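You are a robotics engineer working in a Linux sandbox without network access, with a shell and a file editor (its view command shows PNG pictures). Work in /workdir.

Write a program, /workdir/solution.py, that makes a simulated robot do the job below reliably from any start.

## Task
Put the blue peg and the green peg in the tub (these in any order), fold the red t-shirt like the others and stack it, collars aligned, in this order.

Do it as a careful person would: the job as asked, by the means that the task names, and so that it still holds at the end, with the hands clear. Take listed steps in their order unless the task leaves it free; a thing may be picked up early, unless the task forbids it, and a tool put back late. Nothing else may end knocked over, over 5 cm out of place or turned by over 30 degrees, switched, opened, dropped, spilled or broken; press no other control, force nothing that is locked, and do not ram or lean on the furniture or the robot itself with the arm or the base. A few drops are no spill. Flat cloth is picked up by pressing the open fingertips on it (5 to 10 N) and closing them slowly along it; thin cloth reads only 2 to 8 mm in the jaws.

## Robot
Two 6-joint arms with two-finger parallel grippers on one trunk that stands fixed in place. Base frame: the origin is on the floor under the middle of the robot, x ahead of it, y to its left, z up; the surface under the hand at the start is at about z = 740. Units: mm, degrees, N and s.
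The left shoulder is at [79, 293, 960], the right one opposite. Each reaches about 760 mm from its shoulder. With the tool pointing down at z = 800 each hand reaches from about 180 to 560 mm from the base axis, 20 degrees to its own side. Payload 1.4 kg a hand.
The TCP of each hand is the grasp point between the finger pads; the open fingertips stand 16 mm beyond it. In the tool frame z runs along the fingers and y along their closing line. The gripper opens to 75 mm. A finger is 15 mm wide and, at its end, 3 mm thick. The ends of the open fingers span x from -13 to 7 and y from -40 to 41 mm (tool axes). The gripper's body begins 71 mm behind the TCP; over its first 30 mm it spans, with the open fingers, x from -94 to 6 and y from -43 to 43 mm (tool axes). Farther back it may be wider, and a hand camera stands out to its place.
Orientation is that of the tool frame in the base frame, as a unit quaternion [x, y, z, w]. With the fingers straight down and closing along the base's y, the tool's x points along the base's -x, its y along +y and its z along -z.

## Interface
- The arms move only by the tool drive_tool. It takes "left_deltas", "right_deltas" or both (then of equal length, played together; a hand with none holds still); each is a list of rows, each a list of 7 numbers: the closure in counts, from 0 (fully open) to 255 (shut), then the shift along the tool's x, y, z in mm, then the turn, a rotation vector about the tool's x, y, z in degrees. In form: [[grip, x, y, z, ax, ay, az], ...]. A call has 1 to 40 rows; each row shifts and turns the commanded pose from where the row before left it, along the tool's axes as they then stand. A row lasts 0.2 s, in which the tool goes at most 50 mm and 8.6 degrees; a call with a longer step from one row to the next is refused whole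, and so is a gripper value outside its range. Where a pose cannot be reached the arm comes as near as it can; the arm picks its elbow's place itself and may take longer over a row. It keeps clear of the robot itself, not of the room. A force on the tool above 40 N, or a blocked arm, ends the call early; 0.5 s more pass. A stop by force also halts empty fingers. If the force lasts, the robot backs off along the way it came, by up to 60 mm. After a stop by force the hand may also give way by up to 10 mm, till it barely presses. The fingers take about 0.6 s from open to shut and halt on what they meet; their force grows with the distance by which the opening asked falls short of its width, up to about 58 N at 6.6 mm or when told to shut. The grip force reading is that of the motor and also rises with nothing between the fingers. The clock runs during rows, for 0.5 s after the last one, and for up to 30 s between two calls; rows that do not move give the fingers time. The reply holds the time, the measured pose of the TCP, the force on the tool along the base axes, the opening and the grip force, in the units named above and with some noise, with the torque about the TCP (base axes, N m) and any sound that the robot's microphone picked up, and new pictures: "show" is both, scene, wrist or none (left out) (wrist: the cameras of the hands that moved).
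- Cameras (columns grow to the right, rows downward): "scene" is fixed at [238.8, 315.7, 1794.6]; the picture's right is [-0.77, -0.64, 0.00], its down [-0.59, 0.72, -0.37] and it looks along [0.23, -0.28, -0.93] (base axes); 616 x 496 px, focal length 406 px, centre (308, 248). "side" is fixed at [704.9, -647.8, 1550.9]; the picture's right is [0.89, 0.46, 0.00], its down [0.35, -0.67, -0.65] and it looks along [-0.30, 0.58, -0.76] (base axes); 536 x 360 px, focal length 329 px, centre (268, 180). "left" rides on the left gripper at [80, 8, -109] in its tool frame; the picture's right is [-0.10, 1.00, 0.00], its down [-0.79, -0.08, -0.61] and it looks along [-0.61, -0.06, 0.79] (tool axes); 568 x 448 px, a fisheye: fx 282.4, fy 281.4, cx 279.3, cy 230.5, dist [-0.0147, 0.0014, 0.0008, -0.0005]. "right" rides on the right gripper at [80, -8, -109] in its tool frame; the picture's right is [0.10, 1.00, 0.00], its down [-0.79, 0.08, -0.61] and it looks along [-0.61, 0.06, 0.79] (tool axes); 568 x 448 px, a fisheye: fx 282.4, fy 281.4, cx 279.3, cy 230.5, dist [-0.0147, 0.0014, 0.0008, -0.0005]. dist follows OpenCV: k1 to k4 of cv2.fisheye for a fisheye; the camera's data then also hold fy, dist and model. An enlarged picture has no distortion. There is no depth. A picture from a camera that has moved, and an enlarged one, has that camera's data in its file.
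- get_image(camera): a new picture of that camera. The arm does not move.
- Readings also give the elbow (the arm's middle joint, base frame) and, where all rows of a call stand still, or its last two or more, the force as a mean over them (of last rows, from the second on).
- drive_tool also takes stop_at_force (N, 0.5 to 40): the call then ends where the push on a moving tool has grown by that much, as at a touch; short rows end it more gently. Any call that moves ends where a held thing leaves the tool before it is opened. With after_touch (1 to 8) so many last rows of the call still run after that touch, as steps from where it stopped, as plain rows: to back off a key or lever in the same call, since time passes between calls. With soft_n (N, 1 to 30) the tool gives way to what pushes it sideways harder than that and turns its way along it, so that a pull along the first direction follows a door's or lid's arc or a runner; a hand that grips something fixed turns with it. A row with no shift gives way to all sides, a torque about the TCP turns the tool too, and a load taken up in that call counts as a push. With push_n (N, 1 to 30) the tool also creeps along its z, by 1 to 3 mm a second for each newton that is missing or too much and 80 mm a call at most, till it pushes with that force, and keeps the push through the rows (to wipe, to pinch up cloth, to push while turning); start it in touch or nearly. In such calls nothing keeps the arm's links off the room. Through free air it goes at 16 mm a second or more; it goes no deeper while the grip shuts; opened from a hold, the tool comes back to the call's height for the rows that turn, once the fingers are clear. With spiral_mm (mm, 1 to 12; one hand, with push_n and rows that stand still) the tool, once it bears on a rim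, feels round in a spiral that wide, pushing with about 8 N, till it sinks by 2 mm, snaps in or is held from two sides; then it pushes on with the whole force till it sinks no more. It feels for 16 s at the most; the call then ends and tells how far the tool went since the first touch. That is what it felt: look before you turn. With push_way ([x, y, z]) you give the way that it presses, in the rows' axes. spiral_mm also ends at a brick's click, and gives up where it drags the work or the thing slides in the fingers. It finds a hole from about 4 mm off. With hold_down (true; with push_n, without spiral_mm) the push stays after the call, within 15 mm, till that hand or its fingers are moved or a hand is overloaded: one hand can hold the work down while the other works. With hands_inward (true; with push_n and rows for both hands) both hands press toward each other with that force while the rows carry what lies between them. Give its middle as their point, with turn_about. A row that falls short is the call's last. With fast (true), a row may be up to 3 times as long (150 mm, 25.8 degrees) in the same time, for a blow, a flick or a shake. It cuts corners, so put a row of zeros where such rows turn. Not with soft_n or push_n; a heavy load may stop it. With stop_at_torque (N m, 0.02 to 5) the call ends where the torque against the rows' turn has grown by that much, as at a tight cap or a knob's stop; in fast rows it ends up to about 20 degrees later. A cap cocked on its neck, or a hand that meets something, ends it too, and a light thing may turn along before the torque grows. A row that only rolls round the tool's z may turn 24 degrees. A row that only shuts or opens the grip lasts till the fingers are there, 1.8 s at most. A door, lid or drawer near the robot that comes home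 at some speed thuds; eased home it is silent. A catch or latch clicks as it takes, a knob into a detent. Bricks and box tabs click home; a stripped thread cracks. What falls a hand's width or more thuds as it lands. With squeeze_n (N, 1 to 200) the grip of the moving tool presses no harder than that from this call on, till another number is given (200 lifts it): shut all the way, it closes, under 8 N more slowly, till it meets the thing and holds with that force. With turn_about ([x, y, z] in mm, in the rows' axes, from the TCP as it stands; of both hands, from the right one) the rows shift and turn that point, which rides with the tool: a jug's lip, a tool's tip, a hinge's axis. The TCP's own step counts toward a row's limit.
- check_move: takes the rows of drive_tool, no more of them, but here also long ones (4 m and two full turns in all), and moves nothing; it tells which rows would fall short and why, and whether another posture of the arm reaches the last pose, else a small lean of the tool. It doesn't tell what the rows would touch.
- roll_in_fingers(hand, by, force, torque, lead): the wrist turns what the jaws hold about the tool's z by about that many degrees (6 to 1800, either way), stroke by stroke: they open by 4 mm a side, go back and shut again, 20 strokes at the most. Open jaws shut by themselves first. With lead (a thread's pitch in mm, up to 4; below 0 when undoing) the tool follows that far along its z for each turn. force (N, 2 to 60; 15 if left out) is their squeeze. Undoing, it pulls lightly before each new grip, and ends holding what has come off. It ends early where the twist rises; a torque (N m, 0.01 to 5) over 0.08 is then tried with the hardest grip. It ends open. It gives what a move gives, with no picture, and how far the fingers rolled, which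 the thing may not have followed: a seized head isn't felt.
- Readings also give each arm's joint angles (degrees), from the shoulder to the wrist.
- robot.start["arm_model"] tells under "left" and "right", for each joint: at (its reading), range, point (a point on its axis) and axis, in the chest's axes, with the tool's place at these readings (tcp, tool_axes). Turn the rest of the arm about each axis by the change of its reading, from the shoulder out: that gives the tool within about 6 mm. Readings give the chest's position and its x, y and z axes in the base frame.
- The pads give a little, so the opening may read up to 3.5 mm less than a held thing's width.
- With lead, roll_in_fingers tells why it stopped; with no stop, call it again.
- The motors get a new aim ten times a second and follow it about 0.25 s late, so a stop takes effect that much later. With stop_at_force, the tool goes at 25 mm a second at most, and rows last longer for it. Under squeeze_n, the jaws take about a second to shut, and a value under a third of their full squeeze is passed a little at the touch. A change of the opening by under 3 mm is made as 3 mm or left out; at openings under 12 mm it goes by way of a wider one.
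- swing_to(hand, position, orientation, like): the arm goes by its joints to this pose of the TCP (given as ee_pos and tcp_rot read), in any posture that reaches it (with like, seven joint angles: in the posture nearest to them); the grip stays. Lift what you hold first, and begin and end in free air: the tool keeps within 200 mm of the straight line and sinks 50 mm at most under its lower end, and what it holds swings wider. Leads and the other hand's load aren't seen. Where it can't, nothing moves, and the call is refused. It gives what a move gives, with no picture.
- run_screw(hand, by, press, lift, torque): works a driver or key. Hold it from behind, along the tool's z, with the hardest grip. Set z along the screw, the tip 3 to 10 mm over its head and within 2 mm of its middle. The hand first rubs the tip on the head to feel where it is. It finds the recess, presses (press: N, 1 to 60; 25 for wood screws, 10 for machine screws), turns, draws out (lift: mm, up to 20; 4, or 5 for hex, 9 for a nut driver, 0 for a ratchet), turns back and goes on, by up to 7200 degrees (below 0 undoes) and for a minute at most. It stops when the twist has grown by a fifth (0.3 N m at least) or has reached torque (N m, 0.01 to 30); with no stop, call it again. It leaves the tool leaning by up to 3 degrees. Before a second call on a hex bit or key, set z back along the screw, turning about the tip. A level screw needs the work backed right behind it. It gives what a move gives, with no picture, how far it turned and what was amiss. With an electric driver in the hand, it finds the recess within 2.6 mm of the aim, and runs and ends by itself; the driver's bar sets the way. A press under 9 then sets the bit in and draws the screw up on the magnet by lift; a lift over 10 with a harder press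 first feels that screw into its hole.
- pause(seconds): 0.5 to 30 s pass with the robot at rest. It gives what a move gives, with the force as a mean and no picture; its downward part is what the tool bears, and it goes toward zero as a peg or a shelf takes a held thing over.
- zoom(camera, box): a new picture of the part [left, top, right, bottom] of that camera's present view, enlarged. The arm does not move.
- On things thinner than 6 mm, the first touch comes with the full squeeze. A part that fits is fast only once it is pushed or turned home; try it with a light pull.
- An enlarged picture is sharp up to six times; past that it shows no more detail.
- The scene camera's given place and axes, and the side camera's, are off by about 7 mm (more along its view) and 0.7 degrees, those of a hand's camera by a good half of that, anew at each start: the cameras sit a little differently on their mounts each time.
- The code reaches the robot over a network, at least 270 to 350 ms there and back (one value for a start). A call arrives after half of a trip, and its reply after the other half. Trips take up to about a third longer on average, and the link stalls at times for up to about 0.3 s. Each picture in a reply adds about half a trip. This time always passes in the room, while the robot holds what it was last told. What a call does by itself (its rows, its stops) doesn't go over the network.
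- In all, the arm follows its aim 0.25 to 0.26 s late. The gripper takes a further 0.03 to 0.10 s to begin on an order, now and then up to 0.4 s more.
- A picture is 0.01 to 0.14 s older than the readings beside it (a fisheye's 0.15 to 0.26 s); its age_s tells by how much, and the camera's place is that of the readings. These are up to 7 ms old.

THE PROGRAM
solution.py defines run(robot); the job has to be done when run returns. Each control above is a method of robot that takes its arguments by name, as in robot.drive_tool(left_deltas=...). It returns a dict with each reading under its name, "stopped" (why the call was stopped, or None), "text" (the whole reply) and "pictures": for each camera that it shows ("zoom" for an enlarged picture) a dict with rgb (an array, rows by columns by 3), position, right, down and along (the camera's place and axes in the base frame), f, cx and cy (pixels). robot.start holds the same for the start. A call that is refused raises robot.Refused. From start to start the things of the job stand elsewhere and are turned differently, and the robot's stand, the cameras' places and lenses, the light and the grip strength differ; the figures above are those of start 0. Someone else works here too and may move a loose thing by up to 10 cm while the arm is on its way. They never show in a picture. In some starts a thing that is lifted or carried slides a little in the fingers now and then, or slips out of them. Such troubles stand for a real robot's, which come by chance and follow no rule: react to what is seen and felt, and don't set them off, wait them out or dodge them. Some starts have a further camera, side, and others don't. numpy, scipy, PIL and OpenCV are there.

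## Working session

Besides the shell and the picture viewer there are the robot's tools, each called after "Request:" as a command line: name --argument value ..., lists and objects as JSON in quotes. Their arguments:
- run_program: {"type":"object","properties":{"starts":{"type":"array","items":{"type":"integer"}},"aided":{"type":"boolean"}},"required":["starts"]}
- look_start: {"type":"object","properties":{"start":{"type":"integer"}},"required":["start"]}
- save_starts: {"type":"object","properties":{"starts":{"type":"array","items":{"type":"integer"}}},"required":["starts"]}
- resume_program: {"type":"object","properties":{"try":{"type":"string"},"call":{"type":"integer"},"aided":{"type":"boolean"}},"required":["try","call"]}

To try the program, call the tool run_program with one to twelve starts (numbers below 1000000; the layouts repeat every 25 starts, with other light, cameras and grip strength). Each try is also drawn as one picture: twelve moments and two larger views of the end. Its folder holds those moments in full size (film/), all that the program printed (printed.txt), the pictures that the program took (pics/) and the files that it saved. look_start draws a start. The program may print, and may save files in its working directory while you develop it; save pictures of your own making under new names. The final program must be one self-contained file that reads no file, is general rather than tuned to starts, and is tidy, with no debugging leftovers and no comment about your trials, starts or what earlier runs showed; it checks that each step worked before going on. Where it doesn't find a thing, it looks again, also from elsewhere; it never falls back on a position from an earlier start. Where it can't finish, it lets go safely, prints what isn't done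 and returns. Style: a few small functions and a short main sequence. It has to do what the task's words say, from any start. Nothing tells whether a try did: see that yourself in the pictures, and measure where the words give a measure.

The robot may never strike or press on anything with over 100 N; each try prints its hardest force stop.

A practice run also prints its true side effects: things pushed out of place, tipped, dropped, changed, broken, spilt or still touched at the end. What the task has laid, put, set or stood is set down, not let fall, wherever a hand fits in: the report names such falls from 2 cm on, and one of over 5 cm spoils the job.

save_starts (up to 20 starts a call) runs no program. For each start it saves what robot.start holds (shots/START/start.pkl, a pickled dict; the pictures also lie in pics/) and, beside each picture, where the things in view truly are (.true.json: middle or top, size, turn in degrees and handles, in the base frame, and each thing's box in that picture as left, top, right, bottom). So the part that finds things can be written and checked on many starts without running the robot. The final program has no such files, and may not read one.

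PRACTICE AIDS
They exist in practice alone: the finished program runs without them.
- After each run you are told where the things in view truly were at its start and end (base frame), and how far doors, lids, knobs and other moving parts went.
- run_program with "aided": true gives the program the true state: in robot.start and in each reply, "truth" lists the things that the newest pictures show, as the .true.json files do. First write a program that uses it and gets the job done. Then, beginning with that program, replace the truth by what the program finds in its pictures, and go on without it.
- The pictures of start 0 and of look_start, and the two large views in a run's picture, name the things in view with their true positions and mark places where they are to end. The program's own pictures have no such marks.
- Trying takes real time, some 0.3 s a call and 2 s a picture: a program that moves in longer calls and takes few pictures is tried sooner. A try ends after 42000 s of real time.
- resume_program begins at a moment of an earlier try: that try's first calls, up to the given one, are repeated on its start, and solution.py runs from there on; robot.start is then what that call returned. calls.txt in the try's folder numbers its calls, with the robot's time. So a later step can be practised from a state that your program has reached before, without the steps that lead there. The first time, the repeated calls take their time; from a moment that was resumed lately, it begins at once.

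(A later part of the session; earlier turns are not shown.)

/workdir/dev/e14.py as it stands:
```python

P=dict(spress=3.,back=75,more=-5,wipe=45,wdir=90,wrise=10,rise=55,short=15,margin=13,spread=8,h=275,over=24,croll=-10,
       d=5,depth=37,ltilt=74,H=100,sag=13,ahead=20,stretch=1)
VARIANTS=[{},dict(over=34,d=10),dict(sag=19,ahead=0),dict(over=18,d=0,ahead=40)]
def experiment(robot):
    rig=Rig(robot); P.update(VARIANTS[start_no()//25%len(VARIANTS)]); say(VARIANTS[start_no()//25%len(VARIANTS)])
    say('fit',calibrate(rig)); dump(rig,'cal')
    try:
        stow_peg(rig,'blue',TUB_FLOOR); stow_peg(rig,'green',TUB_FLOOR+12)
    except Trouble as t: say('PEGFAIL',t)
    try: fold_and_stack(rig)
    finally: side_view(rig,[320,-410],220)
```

View /workdir/m0.png

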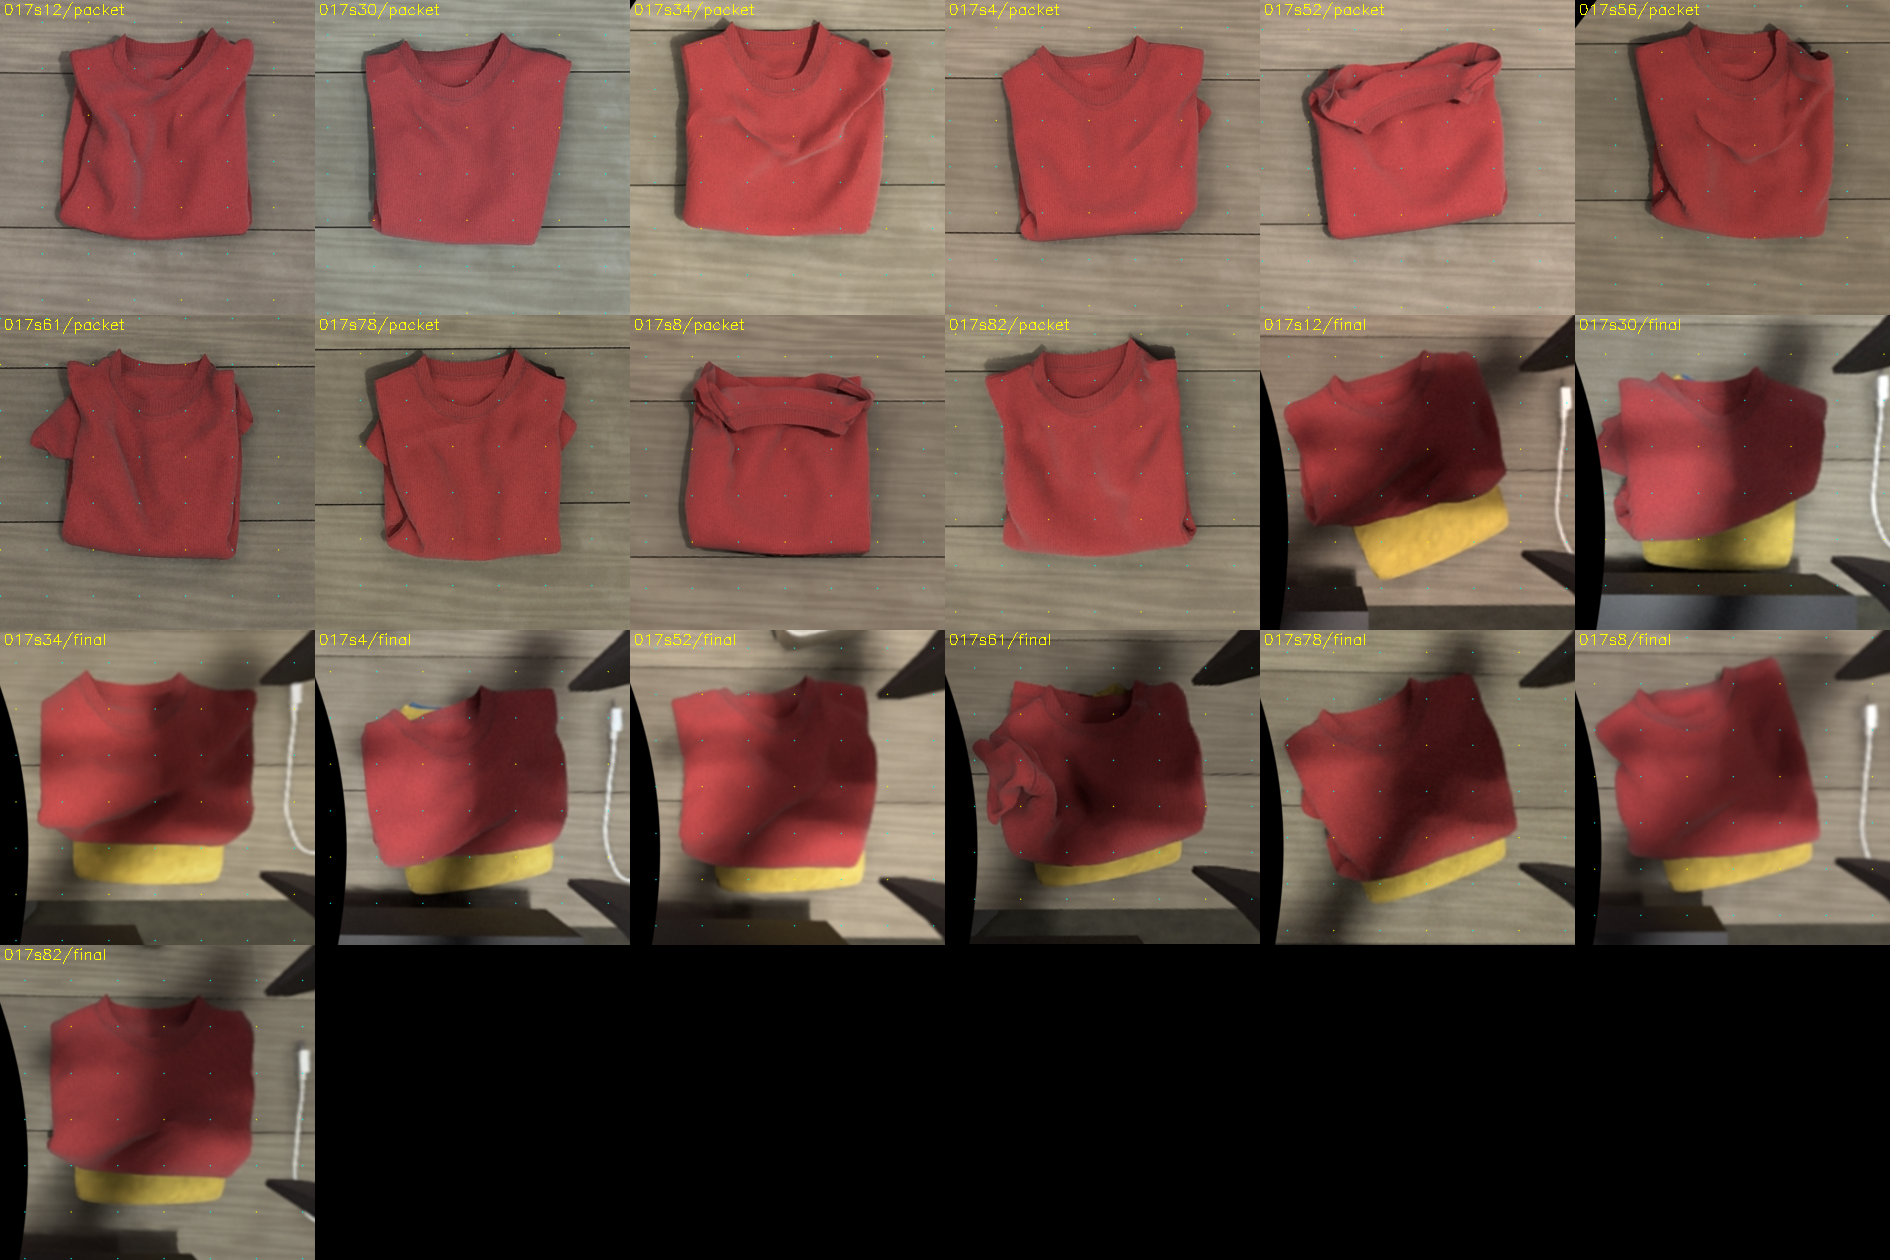

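```bash
cd /workdir/dev; wc -l core.py pegs.py cloth.py dbg.py e14.py; cat core.py
```

```text
  525 core.py
  206 pegs.py
  375 cloth.py
   57 dbg.py
   12 e14.py
 1175 total
from contextlib import suppress
from itertools import product

import cv2
import numpy as np
from scipy.ndimage import map_coordinates
from scipy.optimize import least_squares
from scipy.spatial import cKDTree
from scipy.spatial.transform import Rotation

TABLE = 740.0
CLOTH = TABLE + 4.0
MIDDLE = np.array([440.0, 0.0])
UP = np.array([0.0, 0.0, 1.0])
SIDE = {"left": 1, "right": -1}
JOINTS = [0, 1, 3, 4, 5, 6]
FRICTION_LAG = np.radians([0.2, 0.3, 0.95, 1.4, 0.85, 1.0])
LAG_PER_REACH = np.radians([0.0, 2.6, 0.0, 0.0, 0.0, 0.0]) / 1000  # rad / mm
STEADY_SAG = np.radians([0.0, 0.25, 0.1, 0.0, 0.0, 0.0])
STIFFNESS = np.array([80.0, 80.0, 80.0, 10.0, 10.0, 10.0]) * 1000  # N mm / rad
FINGERTIP = np.array([0.0, 0.0, 16.0])
OPEN, SHUT = 75.0, 0.0


class Trouble(Exception):
    """A step did not work."""


def spin(vector):
    return Rotation.from_rotvec(vector).as_matrix()


def unit(vector):
    return vector / np.linalg.norm(vector)


def turn_between(a, b):
    return Rotation.from_matrix(a.T @ b).as_rotvec()


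def along(degrees):
    return np.array([np.cos(np.radians(degrees)), np.sin(np.radians(degrees))])


def bearing(vector):
    return np.degrees(np.arctan2(vector[1], vector[0]))


def wrap(degrees, period=360):
    return (degrees + period / 2) % period - period / 2


def at(xy, z):
    return np.array([xy[0], xy[1], z], float)


def attitude(yaw, pitch=0.0, roll=0.0):
    """Fingers down, leaning by pitch towards yaw and by roll to the left of it."""
    lean = Rotation.from_euler("ZXY", [yaw, roll, -pitch], degrees=True)
    return lean.as_matrix() @ np.diag([-1.0, 1.0, -1.0])


def leaning(yaw, toward, degrees):
    """Fingers down at this yaw, then leant over to point toward a bearing."""
    return spin(at(along(toward - 90), 0) * np.radians(degrees)) @ attitude(yaw)


class Arm:
    """Kinematics of one arm, with what is known of its errors and of its present command."""

    def __init__(self, name, start):
        model, chest = start["arm_model"][name], np.array(start["chest position"])
        self.name = name
        self.zero = np.radians(model["at"])[JOINTS]
        self.limits = np.radians(model["range"])[JOINTS]
        self.points = np.array(model["point"])[JOINTS] + chest
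        axes = np.array(model["axis"])[JOINTS]
        self.axes = axes / np.linalg.norm(axes, axis=1, keepdims=True)
        self.tcp = np.array(model["tcp"]) + chest
        self.frame = Rotation.from_matrix(np.array(model["tool_axes"]).T).as_matrix()
        self.base = self.points[0, :2]
        self.joint_error, self.camera_error = np.zeros(6), np.zeros(3)
        self.read(start)
        self.restart(self.reading, OPEN)

    def read(self, reply):
        self.q = np.radians(reply[self.name + "_joint angles"])[JOINTS]
        self.width = reply[self.name + "_grip_width"]
        self.reading = (np.array(reply[self.name + "_ee_pos"]),
                        Rotation.from_quat(reply[self.name + "_tcp_rot"]).as_matrix())

    def restart(self, command, gap):
        """Go on from where the arm stands, under the given commanded TCP pose."""
        self.command, self.lead = command, np.zeros(6)
        tip, frame = self.pose()
        self.goal = dict(tip=tip, frame=frame, gap=gap, press=0.0)

    def chain(self, q):
        turns = spin(self.axes * (q - self.zero)[:, None])
        frame, shift, points, axes = np.eye(3), np.zeros(3), [], []
        for point, axis, turn in zip(self.points, self.axes, turns):
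            points.append(frame @ point + shift)
            axes.append(frame @ axis)
            shift = shift + frame @ (point - turn @ point)
            frame = frame @ turn
        return frame @ self.tcp + shift, frame @ self.frame, np.array(points), np.array(axes)

    def forward(self, q):
        """True fingertip place, tool axes and Jacobian at these joint readings."""
        tcp, frame, points, axes = self.chain(q + self.joint_error)
        tip = tcp + frame @ FINGERTIP
        return tip, frame, np.vstack([np.cross(axes, tip - points).T, axes.T])

    def pose(self):
        return self.forward(self.q)[:2]

    def inverse(self, tip, frame, q=None):
        """Joint readings that bring the fingertips nearest to the pose, and the miss in mm."""
        q = self.zero if q is None else q
        weight = np.array([1, 1, 1, 200, 200, 200])
        for _ in range(40):
            here, axes, jacobian = self.forward(q)
            miss = np.r_[tip - here, axes @ turn_between(axes, frame)] * weight
            if np.abs(miss).max() < 0.1:
                break
            jacobian = jacobian * weight[:, None]
            step = np.linalg.solve(jacobian.T @ jacobian + 100 * np.eye(6), jacobian.T @ miss)
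            q = np.clip(q + step * min(1, 0.4 / np.abs(step).max()), *self.limits.T)
        return q, np.linalg.norm(miss)

    def shortfall(self):
        """How far the fingertips stand from their goal, as far as friction explains it."""
        return np.clip(self.goal["tip"] - self.pose()[0], -10, 10)

    def reaches(self, tip, frame, elbow=32):
        q, miss = self.inverse(tip, frame)
        room = np.minimum(q - self.limits[:, 0], self.limits[:, 1] - q)
        return miss < 1 and q[2] > np.radians(elbow) and room.min() > np.radians(3)

    def least_lean(self, tips, yaw, toward=None, least=0):
        """Tool axes with this yaw, leaning as little as brings all these places into easy reach."""
        for degrees in range(least, 56, 2):
            frame = leaning(yaw, yaw if toward is None else toward, degrees)
            if all(self.reaches(tip, frame) for tip in tips):
                return frame
        raise Trouble(f"the {self.name} hand cannot reach {tips[0].round()}")

    def way_up(self):
        """A place well above the table that the hand reaches with its present tool axes."""
        tip, frame = self.goal["tip"], self.goal["frame"]
        for height, pull in product((max(tip[2], 885), 850, 820), range(0, 200, 20)):
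            place = at(tip[:2] + pull * unit(self.base - tip[:2]), height)
            if self.reaches(place, frame, elbow=26):
                return place
        return tip

    def commands(self, goals):
        """TCP poses to command so that the soft, sticky joints follow these goals."""
        q, poses = self.q, []
        for goal in goals:
            target, miss = self.inverse(goal["tip"], goal["frame"], q)
            if miss > 5 or target[2] < np.radians(20):
                raise Trouble(f"the {self.name} hand cannot reach {goal['tip'].round()}")
            travel = target - q
            share = np.minimum(1, (travel / np.radians(0.4)) ** 2)
            self.lead = self.lead + share * (np.sign(travel) - self.lead)
            q = target
            lag = FRICTION_LAG + LAG_PER_REACH * np.linalg.norm(self.chain(q)[2][4, :2] - self.base)
            push = -goal["press"] * self.forward(q)[2][2] / STIFFNESS
            self.aim = np.clip(q + self.lead * lag - STEADY_SAG + push, *self.limits.T)
            poses.append(self.chain(self.aim)[:2])
        return poses


def blend(a, b, share):
    goal = {key: a[key] + (b[key] - a[key]) * share for key in ("tip", "gap", "press")}
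    return dict(goal, frame=a["frame"] @ spin(turn_between(a["frame"], b["frame"]) * share))


class Rig:
    """The robot, driven by fingertip goals in the calibrated frame."""

    def __init__(self, robot):
        self.robot = robot
        self.arms = {name: Arm(name, robot.start) for name in SIDE}
        self.left, self.right = self.arms["left"], self.arms["right"]
        self.scene = robot.start["pictures"].get("scene") or robot.get_image(camera="scene")["pictures"]["scene"]
        self.scene_error = np.zeros(6)
        self.parked = set()

    def take(self, reply):
        for arm in self.arms.values():
            arm.read(reply)
        self.reply = reply
        return reply

    def move(self, routes, step=35.0, **options):
        """Lead each arm through its keys (changes of tip, frame, gap, press; rows), in step."""
        goals, last = {arm: [] for arm in routes}, {arm: arm.goal for arm in routes}
        for keys in zip(*routes.values()):
            ends = {arm: {**last[arm], "rows": 1, **key} for arm, key in zip(routes, keys)}
            count = max(max(end["rows"], np.linalg.norm(end["tip"] - last[arm]["tip"]) / end.get("step", step),
                            np.degrees(np.linalg.norm(turn_between(last[arm]["frame"], end["frame"]))) / 6.5)
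                        for arm, end in ends.items())
            count = int(np.ceil(count))
            for arm, end in ends.items():
                goals[arm] += [blend(last[arm], end, (i + 1) / count) for i in range(count)]
                last[arm] = goals[arm][-1]
        poses = {arm: arm.commands(goals[arm]) for arm in routes}
        for arm in routes:
            arm.goal = last[arm]
        return self.play(poses, goals, options)

    def play(self, poses, goals, options):
        rows = {arm: [] for arm in poses}
        for i in range(len(next(iter(poses.values())))):
            parts = max(max(np.linalg.norm(poses[arm][i][0] - arm.command[0]) / 49,
                            np.degrees(np.linalg.norm(turn_between(arm.command[1], poses[arm][i][1]))) / 8.5, 1)
                        for arm in poses)
            parts = int(np.ceil(parts))
            for arm in poses:
                (place, frame), (end, end_frame) = arm.command, poses[arm][i]
                turn = turn_between(frame, end_frame) / parts
                grip = int(round(255 * (1 - goals[arm][i]["gap"] / OPEN)))
                for k in range(parts):
                    shift = (frame @ spin(turn * k)).T @ (end - place) / parts
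                    rows[arm].append([grip, *shift.tolist(), *np.degrees(turn).tolist()])
                arm.command = poses[arm][i]
                self.parked.discard(arm)
        total = len(next(iter(rows.values())))
        for first in range(0, total, 40):
            deltas = {arm.name + "_deltas": rows[arm][first:first + 40] for arm in rows}
            reply = self.take(self.robot.drive_tool(**deltas, **(options if first + 40 >= total else {})))
            if reply["stopped"]:
                for arm in rows:
                    arm.restart(arm.reading, arm.goal["gap"])
                raise Trouble(reply["stopped"])
            if "out of reach" in reply["text"]:
                for arm in rows:
                    self.swing(arm, *arm.pose())
                raise Trouble("a hand fell short of its way")
        return reply

    def swing(self, arm, tip, frame):
        tcp, axes = arm.chain(arm.inverse(tip, frame)[0])[:2]
        self.take(self.robot.swing_to(hand=arm.name, position=tcp.tolist(),
                                      orientation=Rotation.from_matrix(axes).as_quat().tolist()))
        arm.restart((tcp, axes), arm.goal["gap"])
        self.parked.discard(arm)

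    def park(self, *arms):
        """Swing the arms out to the sides, clear of the scene camera's view of the table."""
        for arm in arms or self.arms.values():
            if arm not in self.parked:
                side = SIDE[arm.name]
                self.swing(arm, at(arm.base + 300 * along(80 * side), 960), attitude(80 * side))
                self.parked.add(arm)

    def approach(self, arm, xy):
        """Bring a parked arm over the table, short of a place."""
        if arm in self.parked:
            heading = bearing(xy - arm.base)
            reach = np.clip(np.linalg.norm(xy - arm.base), 300, 380)
            self.swing(arm, at(arm.base + reach * along(heading), 900), attitude(heading))

    def retreat(self, *arms):
        """Draw the hands up and back, and park them."""
        self.move({arm: [dict(tip=arm.way_up())] for arm in arms}, step=45)
        self.park(*arms)

    def together(self, *stages, **options):
        """Move through stages, each of which holds one key for every arm that takes part."""
        return self.move({arm: [stage[arm] for stage in stages] for arm in stages[0]}, **options)

    def touch_down(self, stage):
        """Lower the hands from above till they press lightly. Gives how much higher each met the floor."""
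        self.move({arm: [dict(key, tip=key["tip"] + 22 * UP), dict(key, step=8), dict(press=5.0, rows=2)]
                   for arm, key in stage.items()})
        return {arm: -arm.shortfall()[2] for arm in stage}

    def look(self, centre, radius):
        """An enlarged scene picture of the table round this place."""
        corners = [at(centre + radius * along(a), TABLE) for a in range(0, 360, 30)]
        pixels = project(self.scene, np.array(corners))
        size = np.array(self.scene["rgb"].shape[1::-1])
        box = np.r_[np.clip(pixels.min(0), 0, size - 20), np.clip(pixels.max(0), 20, size)]
        picture = self.robot.zoom(camera="scene", box=[int(b) for b in box])["pictures"]["zoom"]
        return shifted(picture, self.scene_error[:3], spin(self.scene_error[3:]))

    def peek(self, arm, *keys):
        """Move a hand, and give its camera's picture with the camera's calibrated place."""
        picture = self.move({arm: [*keys, dict(rows=2)]}, show="wrist")["pictures"][arm.name]
        return mounted(picture, arm, arm.reading, arm.q)

    def views(self):
        """Pictures of the table: from above first, then from the hands."""
        self.park()
        yield self.look(MIDDLE, 600)
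        for arm in self.arms.values():
            for heading in np.array([30, -10, -50]) * SIDE[arm.name]:
                self.swing(arm, at(arm.base + 330 * along(heading), 960), attitude(heading, 15))
                yield self.peek(arm)
            self.park(arm)

    def find(self, finder, name):
        for picture in self.views():
            if (found := finder(picture)) is not None:
                self.park()
                return found
        raise Trouble(f"{name} is nowhere to be seen")


# ---------------------------------------------------------------- cameras

def shifted(picture, shift, turn):
    axes = {key: turn @ np.array(picture[key]) for key in ("right", "down", "along")}
    return {**picture, **axes, "position": picture["position"] + shift}


def mounted(picture, arm, reading, q):
    tip, frame, _ = arm.forward(q)
    turn = frame @ reading[1].T
    place = tip + frame @ (arm.camera_error - FINGERTIP) + turn @ (picture["position"] - reading[0])
    return shifted(picture, place - picture["position"], turn)


def project(picture, points):
    offset = points - picture["position"]
    x, y, z = (offset @ picture[key] for key in ("right", "down", "along"))
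    if picture.get("model") == "fisheye":
        radius = np.hypot(x, y) + 1e-9
        angle = np.arctan2(radius, z)
        z = radius / (angle * np.polyval([*picture["dist"][::-1], 1], angle ** 2))
    return np.stack([picture["cx"] + picture["f"] * x / z,
                     picture["cy"] + picture.get("fy", picture["f"]) * y / z], -1)


def rays(picture, pixels):
    x = (pixels[:, 0] - picture["cx"]) / picture["f"]
    y = (pixels[:, 1] - picture["cy"]) / picture.get("fy", picture["f"])
    z = np.ones_like(x)
    if picture.get("model") == "fisheye":
        angle = radius = np.hypot(x, y) + 1e-9
        for _ in range(4):
            angle = radius / np.polyval([*picture["dist"][::-1], 1], angle ** 2)
        z = radius / np.tan(angle)
    directions = np.c_[x, y, z] @ np.array([picture["right"], picture["down"], picture["along"]])
    return directions / np.linalg.norm(directions, axis=1, keepdims=True)


def on_plane(picture, pixels, height):
    directions = rays(picture, pixels)
    drop = np.minimum(directions[:, 2:], -1e-3)
    return (picture["position"] + directions * (height - picture["position"][2]) / drop)[:, :2]


def top_view(picture, centre, radius, height, pitch):
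    """Colours on a level square round a place, rows along x and columns along y."""
    steps = np.arange(-radius, radius + pitch / 2, pitch)
    x, y = np.meshgrid(centre[0] + steps, centre[1] + steps, indexing="ij")
    pixels = project(picture, np.dstack([x, y, np.full_like(x, height)])).astype(np.float32)
    return cv2.remap(np.ascontiguousarray(picture["rgb"]), pixels, None, cv2.INTER_LINEAR), np.dstack([x, y])


def channels(picture):
    return cv2.split(cv2.GaussianBlur(picture["rgb"].astype(np.float32), (0, 0), 0.8) + 4)


def redness(picture):
    r, g, b = channels(picture)
    return (r - np.maximum(g, 0.8 * b)) / (r + g) - np.maximum(0, (g - b) / (r + g))


def yellowness(picture):
    r, g, b = channels(picture)
    return (np.minimum(r, 1.3 * g) - b) / (r + b)


def contours(mask):
    found = cv2.findContours(mask.astype(np.uint8), cv2.RETR_EXTERNAL, cv2.CHAIN_APPROX_NONE)[0]
    return [c[:, 0].astype(float) for c in sorted(found, key=cv2.contourArea, reverse=True)]


def red_contour(picture):
    found = contours(redness(picture) > 0.24)
    if not found:
        raise Trouble("the red t-shirt is not in view")
    return found[0]


def area(outline):
    return cv2.contourArea(outline.astype(np.float32))


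def centroid(outline):
    m = cv2.moments(outline.astype(np.float32))
    return np.array([m["m10"], m["m01"]]) / m["m00"]


class Frame:
    """Plane coordinates: u along the heading, v to the left of it."""

    def __init__(self, origin, yaw):
        self.origin, self.yaw = np.array(origin, float), yaw
        self.axes = np.array([along(yaw), along(yaw + 90)])

    def local(self, points):
        return (points - self.origin) @ self.axes.T

    def world(self, u, v):
        return self.origin + np.array([u, v]) @ self.axes


def boxed(outline, yaw):
    """Middle frame and size of the rectangle with this heading round an outline."""
    frame = Frame([0, 0], yaw)
    local = frame.local(outline)
    return Frame(frame.world(*(local.min(0) + local.max(0)) / 2), yaw), np.ptp(local, axis=0)


def mirror_axis(outline):
    """Frame at the centroid of an outline, along its best axis of symmetry."""
    centre, tree = centroid(outline), cKDTree(outline)

    def misfit(yaw):
        frame = Frame(centre, yaw)
        return tree.query(centre + frame.local(outline[::4]) * [1, -1] @ frame.axes)[0].mean()

    rough = min(range(-90, 90, 3), key=misfit)
    return Frame(centre, min(np.arange(rough - 3, rough + 3, 0.2), key=misfit))


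def flat_shirt(outline):
    """Frame of a flat shirt (origin at the collar, u to the hem), with its outline in it."""
    frame = mirror_axis(outline)
    u, v = frame.local(outline).T
    if u[np.abs(v).argmax()] > 0:
        frame, u = Frame(frame.origin, wrap(frame.yaw + 180)), -u
    frame = Frame(frame.world(u.min(), 0), frame.yaw)
    return frame, frame.local(outline)


# ---------------------------------------------------------------- calibration

def edge_pixels(picture):
    """Points of the shirt's outline where it borders on bare table."""
    pixels = red_contour(picture)
    cols, rows = pixels.astype(int).T
    down, right = np.gradient(cv2.GaussianBlur(redness(picture), (0, 0), 1.5))
    outward = -np.c_[right[rows, cols], down[rows, cols]]
    outward /= np.linalg.norm(outward, axis=1, keepdims=True) + 1e-9
    size = np.array(picture["rgb"].shape[1::-1])
    beyond = np.clip(pixels + 5 * outward, 0, size - 1).astype(int)
    r, g, b = cv2.GaussianBlur(picture["rgb"], (0, 0), 1)[beyond[:, 1], beyond[:, 0]].astype(float).T
    clear = (r > 55) & (r > 1.03 * b) & (r < 1.5 * g) & (pixels.min(1) > 5) & ((size - pixels).min(1) > 6)
    return (pixels + 0.5 * outward)[clear]


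def fit_errors(rig, overview, views):
    """Fit camera and joint errors so that all pictures agree on the shirt's outline."""
    margin = 150
    mask = np.zeros(np.add(overview["rgb"].shape[:2], 2 * margin), np.uint8)
    cv2.fillPoly(mask, [red_contour(overview).astype(np.int32) + margin], 1)
    distance = cv2.distanceTransform(1 - mask, cv2.DIST_L2, 5) - cv2.distanceTransform(mask, cv2.DIST_L2, 5)
    distance = cv2.GaussianBlur(distance - 0.5 * np.sign(distance), (0, 0), 1)
    distance *= (overview["position"][2] - TABLE) / overview["f"]
    spread = np.r_[5, 5, 8, np.radians([0.5] * 3), np.tile(np.r_[np.radians([0.5, 0.3, 0.4, 2, 2, 2]), 3.5, 3.5, 3.5], 2)]

    def residuals(x, scale):
        errors = x * spread
        rig.scene_error = errors[:6]
        for arm, own in zip(rig.arms.values(), errors[6:].reshape(2, 9)):
            arm.joint_error, arm.camera_error = own[:6], own[6:]
        scene, misses = shifted(overview, errors[:3], spin(errors[3:6])), []
        for arm, reading, q, picture, pixels, weights in views:
            points = on_plane(mounted(picture, arm, reading, q), pixels, CLOTH)
            seen = project(scene, np.c_[points, np.full(len(points), CLOTH)]) + margin
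            misses.append(weights * map_coordinates(distance, seen.T[::-1], order=1, mode="nearest"))
        misses = np.concatenate(misses)
        return np.r_[np.sign(misses) * scale * np.sqrt(np.log1p((misses / scale) ** 2)) / 3, x]

    x = np.zeros(len(spread))
    for scale in (6.0, 1.5):
        x = least_squares(residuals, x, args=(scale,), max_nfev=12).x
    return 3 * np.median(np.abs(residuals(x, 1e3)[:-len(x)]))


def calibrate(rig):
    rig.park()
    overview = rig.look(MIDDLE, 400)
    shirt, _ = flat_shirt(on_plane(overview, red_contour(overview), CLOTH))
    views = []
    for arm in rig.arms.values():
        side = SIDE[arm.name]
        rig.swing(arm, at(arm.base + [320, 0], 920), attitude(0))
        for u, v, z, yaw in ((200, 230, 850, 0), (350, 130, 810, 0), (230, 30, 810, -20),
                             (130, -140, 810, -55), (70, 70, 830, -80), (120, 170, 880, -40)):
            tip = at(shirt.world(u, v * side), z)
            try:
                frame = arm.least_lean([tip], yaw * side, least=6)
                rig.move({arm: [dict(tip=tip, frame=frame), dict(rows=2)]}, show="wrist")
            except Trouble:
                continue
            picture = rig.reply["pictures"][arm.name]
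            pixels = edge_pixels(picture)[::5]
            steepness = -rays(picture, pixels)[:, 2]
            pixels, steepness = pixels[steepness > 0.2], steepness[steepness > 0.2]
            blur = (picture["position"][2] - TABLE) / steepness ** 2 / picture["f"]
            views.append((arm, arm.reading, arm.q, picture, pixels, 1 / (1 + blur)))
        rig.park(arm)
    return fit_errors(rig, overview, views)


def follow(frame, marks, outline):
    """Move the frame so that the marks (in its coordinates) lie on the outline again."""
    tree = cKDTree(outline)

    def misses(x):
        moved = Frame(frame.origin + x[:2], frame.yaw + x[2] / 4)
        return np.r_[tree.query(moved.origin + marks @ moved.axes, k=2)[0].mean(1), 0.05 * x]

    x = np.zeros(3)
    for scale in (10.0, 2.0):
        x = least_squares(misses, x + 1e-3, loss="cauchy", f_scale=scale, x_scale=5, diff_step=None).x
    return Frame(frame.origin + x[:2], frame.yaw + x[2] / 4)
```

```bash
cd /workdir/dev; cat pegs.py dbg.py e14.py mk.sh
```

```text
# ---------------------------------------------------------------- pegs

PEG_LENGTH, PEG_HEIGHT = 82.0, 15.0
TUB_SIZE, TUB_RIM, TUB_FLOOR = np.array([130.0, 100.0]), TABLE + 50, TABLE + 4
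CARRY = TUB_RIM + 30
PEG_GAP, PEG_SQUEEZE = 50.0, 15
RELAY = np.array([400.0, 0.0])


def tint(picture, colour):
    r, g, b = channels(picture)
    own, other = (b, g) if colour == "blue" else (g, b)
    return (own - np.maximum(r, other)) / own


def covered(picture, measure, level, place):
    """Whether there is cloth of a colour round a place."""
    return np.mean(measure(dict(rgb=top_view(picture, place, 40, TABLE + 10, 2.0)[0])) > level) > 0.1


def find_peg(picture, colour, centre=MIDDLE, radius=650):
    """Frame along the peg of this colour, or None."""
    strength, best = tint(picture, colour), (2.0, None)
    for level in (0.35, 0.25, 0.17, 0.11):
        for pixels in contours(strength > level)[:10]:
            outline = on_plane(picture, pixels, TABLE + PEG_HEIGHT / 2)
            if len(outline) < 20:
                continue
            yaw = bearing(np.linalg.svd(outline - outline.mean(0), full_matrices=False)[2][0])
            frame, size = boxed(outline, yaw)
            solid = area(outline) / (size.prod() + 1)
            misfit = abs(size[0] - PEG_LENGTH) / 8 + abs(size[1] - 27) / 12 + max(0, 0.4 - solid) * 10
            near = np.linalg.norm(frame.origin - centre) < radius and 150 < frame.origin[0] < 850
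            if misfit < best[0] and near and not covered(picture, yellowness, 0.4, frame.origin):
                best = misfit, frame
    return best[1]


def find_tub(picture, centre=MIDDLE, radius=550):
    """Frame along the tub, known by its bright rim, or None."""
    rgb, places = top_view(picture, centre, radius + 90, TUB_RIM, 2.0)
    light = np.log(cv2.GaussianBlur(rgb.astype(np.float32), (0, 0), 0.7).min(2) + 10)
    seen = cv2.erode((rgb.max(2) > 12).astype(np.uint8), np.ones((7, 7)))
    slopes = np.dstack(np.gradient(light)) * seen[..., None]
    slopes = (slopes / (np.linalg.norm(slopes, axis=2, keepdims=True) + 0.03)).astype(np.float32)
    grid = np.dstack(np.mgrid[-90:91:2, -90:91:2])
    best = 0.38, None
    for yaw in range(-180, 0, 3):
        corner = np.abs(Frame([0, 0], yaw).local(grid)) - TUB_SIZE / 2 + 20
        outside = np.linalg.norm(np.maximum(corner, 0), axis=2) + np.minimum(corner.max(2), 0) - 20
        rim = np.exp(-((outside + 1.5) / 3) ** 2) + 0.7 / (1 + np.exp(np.clip(outside, -30, 30)))
        pattern = np.dstack(np.gradient(rim)).astype(np.float32)
        match = cv2.matchTemplate(slopes, pattern, cv2.TM_CCORR) / np.linalg.norm(pattern, axis=2).sum()
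        row, column = np.unravel_index(match.argmax(), match.shape)
        if match[row, column] > best[0]:
            best = match[row, column], Frame(places[row + 45, column + 45], yaw)
    say('tub',best[0])
    return best[1]


def same_place(a, b):
    return np.linalg.norm(a.origin - b.origin) < 15 and abs(wrap(a.yaw - b.yaw, 180)) < 15


def low_tip(xy, floor, frame, gap):
    """The fingertips' place at which the lower one just clears the floor."""
    return at(xy, floor + 2 + gap / 2 * abs(frame[2, 1]) + 8 * abs(frame[2, 0]))


def grip_axes(arm, xy, yaw, spare=0):
    """Tool axes for working at a place or a little beyond it, with the jaws closing across a direction."""
    heading = bearing(xy - arm.base)
    tips = [at(xy, TABLE), at(xy + spare * along(heading), CARRY + 10)]
    return arm.least_lean(tips, heading + wrap(yaw - heading, 180), heading)


def check_held(arm):
    if arm.width < 6:
        raise Trouble("the peg is not in the jaws")


def take_peg(rig, arm, colour, peg):
    """Grip a peg across its middle and lift it. Gives its axis in the tool's frame."""
    rig.approach(arm, peg.origin)
    for _ in range(4):
        frame, expected = grip_axes(arm, peg.origin, peg.yaw), peg
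        picture = rig.peek(arm, dict(tip=at(peg.origin, TABLE) - 85 * frame[:, 2], frame=frame, gap=PEG_GAP))
        peg = find_peg(picture, colour, peg.origin, 130)
        if peg is None:
            raise Trouble(f"the {colour} peg is not where it was seen")
        say('peg',colour,peg.origin,round(peg.yaw),'was',expected.origin,round(expected.yaw))
        if same_place(peg, expected):
            break
    frame = grip_axes(arm, peg.origin, peg.yaw)
    floor = TABLE + rig.touch_down({arm: dict(tip=low_tip(peg.origin, TABLE, frame, PEG_GAP), frame=frame)})[arm]
    floor += 4 if covered(picture, redness, 0.24, peg.origin) else 0
    place = peg.origin + arm.shortfall()[:2] / 2
    rig.move({arm: [dict(tip=low_tip(place, floor, frame, PEG_GAP), press=0.0, rows=2),
                    dict(tip=low_tip(place, floor, frame, 22), gap=SHUT, rows=4), dict(rows=3)]}, squeeze_n=PEG_SQUEEZE)
    rig.move({arm: [dict(tip=at(peg.origin, CARRY), step=20)]})
    check_held(arm)
    return frame.T @ at(along(peg.yaw), 0)


def set_down(rig, arm, tip):
    """Lower the held peg from above this place, let it go and rise again."""
    rig.move({arm: [dict(tip=at(tip, CARRY)), dict(rows=1), dict(tip=tip + 14 * UP, step=12)]})
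    check_held(arm)
    rig.move({arm: [dict(tip=tip + arm.shortfall(), step=6), dict(rows=1), dict(gap=34.0, rows=2), dict(rows=2)]})
    rig.move({arm: [dict(tip=at(tip, CARRY), step=15)]}, squeeze_n=200)


def pass_across(rig, colour, peg):
    """With the left hand, lay a peg where the right one can take it."""
    arm = rig.left
    take_peg(rig, arm, colour, peg)
    frame = spin(UP * np.radians(bearing(RELAY - arm.base) - bearing(peg.origin - arm.base))) @ arm.goal["frame"]
    rig.move({arm: [dict(tip=at(RELAY, CARRY), frame=frame)]}, step=30)
    set_down(rig, arm, low_tip(RELAY, CLOTH + 4, frame, 34))
    rig.retreat(arm)


def tub_pose(arm, tub, floor, axis):
    """The lowest pose of the hand at which peg and fingers fit into the tub's opening."""
    fingers = np.array([[x, y * (20 + back / 4), -back] for back in range(0, 90, 5)
                        for x, y in product((7, -13 - 0.93 * back), (-1, 1))])
    peg = np.array([axis * end * PEG_LENGTH / 2 + [0, side, 0] for end, side in product((-1, 1), (-12, 12))])
    poses = []
    for turn, spare in product((0, -12, 12, -25, 25), (0, 12, 25)):
        try:
            frame = grip_axes(arm, tub.origin, tub.yaw + turn, spare)
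        except Trouble:
            continue
        points = np.r_[peg, fingers] @ frame.T
        for height in np.arange(floor + 5 - points[:, 2].min(), TUB_RIM, 2):
            box, size = boxed(points[height + points[:, 2] < TUB_RIM + 4, :2], tub.yaw)
            if (size < TUB_SIZE - 24).all():
                if arm.reaches(at(tub.origin - box.origin, CARRY + 20), frame, elbow=28):
                    poses.append((at(tub.origin - box.origin, height), frame))
                break
    if not poses:
        raise Trouble("the hand does not fit into the tub")
    return min(poses, key=lambda pose: pose[0][2])


def lies_in(tub, picture, colour):
    rgb, places = top_view(picture, tub.origin, 80, TUB_FLOOR + PEG_HEIGHT, 1.0)
    inside = (np.abs(tub.local(places)) < TUB_SIZE / 2).all(2) & (rgb.max(2) > 40)
    say('in tub',np.count_nonzero((tint(dict(rgb=rgb), colour) > 0.15) & inside))
    return np.count_nonzero((tint(dict(rgb=rgb), colour) > 0.15) & inside) > 200


def put_in_tub(rig, colour, peg, tub, floor):
    """With the right hand, lay a peg in the tub. Tells whether it is seen there."""
    arm = rig.right
    axis = take_peg(rig, arm, colour, peg)
    for _ in range(4):
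        (tip, frame), expected = tub_pose(arm, tub, floor, axis), tub
        picture = rig.peek(arm, dict(tip=at(tip, CARRY + 20), frame=frame, step=30))
        check_held(arm)
        tub = find_tub(picture, tub.origin, 130) or find_tub(rig.look(tub.origin, 250), tub.origin, 150) or tub
        say('TUB',tub.origin,tub.yaw,'was',expected.origin,expected.yaw,'tip',tip,frame[:,2])
        if same_place(tub, expected):
            break
    set_down(rig, arm, tip + at(tub.origin - expected.origin, 0))
    picture = rig.peek(arm, dict(tip=arm.way_up()))
    rig.park(arm)
    return lies_in(tub, picture, colour)


def stow_peg(rig, colour, floor):
    for _ in range(7):
        try:
            peg = rig.find(lambda picture: find_peg(picture, colour), f"the {colour} peg")
            tub = rig.find(find_tub, "the tub")
            if (np.abs(tub.local(peg.origin)) < TUB_SIZE / 2 + 5).all():
                return
            if peg.origin[1] > 0 and np.linalg.norm(peg.origin - rig.right.base) > 520:
                pass_across(rig, colour, peg)
            elif put_in_tub(rig, colour, peg, tub, floor):
                return
        except Trouble as trouble:
            let_go_safely(rig, trouble)
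    raise Trouble(f"the {colour} peg is not in the tub")


def let_go_safely(rig, trouble):
    """Set down whatever the hands still hold, open them and park the arms."""
    print("trouble:", trouble)
    say('TROUBLE',trouble)
    busy = [arm for arm in rig.arms.values() if arm not in rig.parked]
    holding = [arm for arm in busy if arm.goal["gap"] == SHUT and arm.width > 1.2]
    if holding:
        with suppress(Trouble):
            rig.move({arm: [dict(tip=at(arm.goal["tip"], TABLE + 10), press=0.0, step=10)] for arm in holding},
                     stop_at_force=14)
    for arm in busy:
        with suppress(Trouble):
            rig.move({arm: [dict(gap=34.0, press=0.0, rows=3), dict(rows=2)]}, squeeze_n=200)
        for height in range(int(arm.goal["tip"][2]) + 20, int(CARRY) + 20, 20):
            with suppress(Trouble):
                rig.move({arm: [dict(tip=at(arm.goal["tip"], height))]})
        with suppress(Trouble):
            rig.move({arm: [dict(tip=arm.way_up())]})
    rig.park()

# ---- development helpers
import os,time,pickle,sys
np.set_printoptions(precision=1,suppress=True,linewidth=200)
T0=time.time()
def say(*a):
    with open('log.txt','a') as f: print(f'[{time.time()-T0:5.0f}]',*a,file=f)
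_move=Rig.move
def _logged(self,routes,step=35.0,**o):
    f=sys._getframe(1)
    while f.f_code.co_name in ('together','peek'): f=f.f_back
    tag=f.f_code.co_name
    try: return _move(self,routes,step,**o)
    finally:
        r=self.reply
        odd=[l for l in r['text'].split('\n') if not l.startswith(('time_s','left_','right_','chest','left joints','right joints'))]
        if odd: say('TEXT',odd)
        for arm in routes:
            tip,fr=arm.pose()
            if hasattr(arm,'aim'):
              with open('lag.txt','a') as f: print(arm.name[0],round(tip[2]),arm.goal['press'],*np.degrees(np.r_[arm.q,np.radians(arm.lead),arm.aim-arm.q]).round(2),*(arm.reading[0]-arm.chain(arm.q)[0]).round(1),tag,file=f)
            say(f"{r['time_s']:6.1f}",tag,arm.name[0],'goal',arm.goal['tip'],'off',tip-arm.goal['tip'],'rot',np.degrees(turn_between(arm.goal['frame'],fr)),'F',np.array(r[arm.name+'_wrist_force']),'w',arm.width,r['stopped'] or '')
Rig.move=_logged
SIDECAM={}
def side_view(rig,c,rad,name=None):
    if 'p' not in SIDECAM:
        try: SIDECAM['p']=rig.robot.start['pictures'].get('side') or rig.robot.get_image(camera='side')['pictures']['side']
        except Exception: SIDECAM['p']=rig.scene
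    p=SIDECAM['p'];px=project(p,np.array([at(np.array(c[:2])+rad*along(a),z) for a in range(0,360,30) for z in (740,740+rad/2)]))
    size=np.array(p['rgb'].shape[1::-1]);box=np.r_[np.clip(px.min(0),0,size-20),np.clip(px.max(0),20,size)]
    return rig.robot.zoom(camera='scene' if p is rig.scene else 'side',box=[int(b) for b in box])['pictures']['zoom']
def ortho(p,z,c,rad,name,s=1.0):
    xs=np.arange(c[0]+rad,c[0]-rad,-s);ys=np.arange(c[1]+rad,c[1]-rad,-s)
    X=np.stack([*np.meshgrid(xs,ys,indexing='ij'),np.full((len(xs),len(ys)),z)],-1);uv=project(p,X).astype(np.float32)
    im=cv2.remap(np.ascontiguousarray(p['rgb'][:,:,::-1]),uv[...,0],uv[...,1],cv2.INTER_LINEAR)
    for x in range(0,1000,50):
        for y in range(-1000,1000,50): cv2.circle(im,(int((ys[0]-y)/s),int((xs[0]-x)/s)),1,(255,255,0) if x%100 or y%100 else (0,255,255),-1)
    cv2.imwrite(name+'.png',im)
COUNT=[0]
def say_picture(rig,p,c,rad,z):
    rad=min(rad,290) if rad>250 else 170; name='o%02d'%COUNT[0] if rad>250 else ('final' if z>780 else 'packet'); COUNT[0]+=1
    ortho(p,z,c,rad,name,rad/300); dump(rig,name)
def dump(rig,name,**extra):
    st=dict(scene_error=rig.scene_error.tolist(),arms={n:(a.joint_error.tolist(),a.camera_error.tolist(),a.command[0].tolist(),a.command[1].tolist(),float(a.goal['gap'])) for n,a in rig.arms.items()},parked=[a.name for a in rig.parked],t=rig.reply['time_s'],**extra)
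    with open('state_'+name+'.txt','w') as f: f.write(repr(st))
def restore(rig,st):
    rig.scene_error=np.array(st['scene_error'])
    for n,a in rig.arms.items():
        j,t,p,R,g=st['arms'][n];a.joint_error=np.array(j);a.camera_error=np.array(t);a.restart((np.array(p),np.array(R)),g)
    rig.parked={rig.arms[n] for n in st['parked']};rig.reply=rig.robot.start

def start_no(): return int(os.getcwd().split('start')[-1].split('_')[0])

def run(robot):
    import traceback
    try: experiment(robot)
    except Exception: say('FAILED',traceback.format_exc()[-700:])

P=dict(spress=3.,back=75,more=-5,wipe=45,wdir=90,wrise=10,rise=55,short=15,margin=13,spread=8,h=275,over=24,croll=-10,
       d=5,depth=37,ltilt=74,H=100,sag=13,ahead=20,stretch=1)
VARIANTS=[{},dict(over=34,d=10),dict(sag=19,ahead=0),dict(over=18,d=0,ahead=40)]
def experiment(robot):
    rig=Rig(robot); P.update(VARIANTS[start_no()//25%len(VARIANTS)]); say(VARIANTS[start_no()//25%len(VARIANTS)])
    say('fit',calibrate(rig)); dump(rig,'cal')
    try:
        stow_peg(rig,'blue',TUB_FLOOR); stow_peg(rig,'green',TUB_FLOOR+12)
    except Trouble as t: say('PEGFAIL',t)
    try: fold_and_stack(rig)
    finally: side_view(rig,[320,-410],220)
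#!/bin/bash
cd /workdir/dev; cat core.py "$@" > ../solution.py; python3 -m py_compile ../solution.py; date
```

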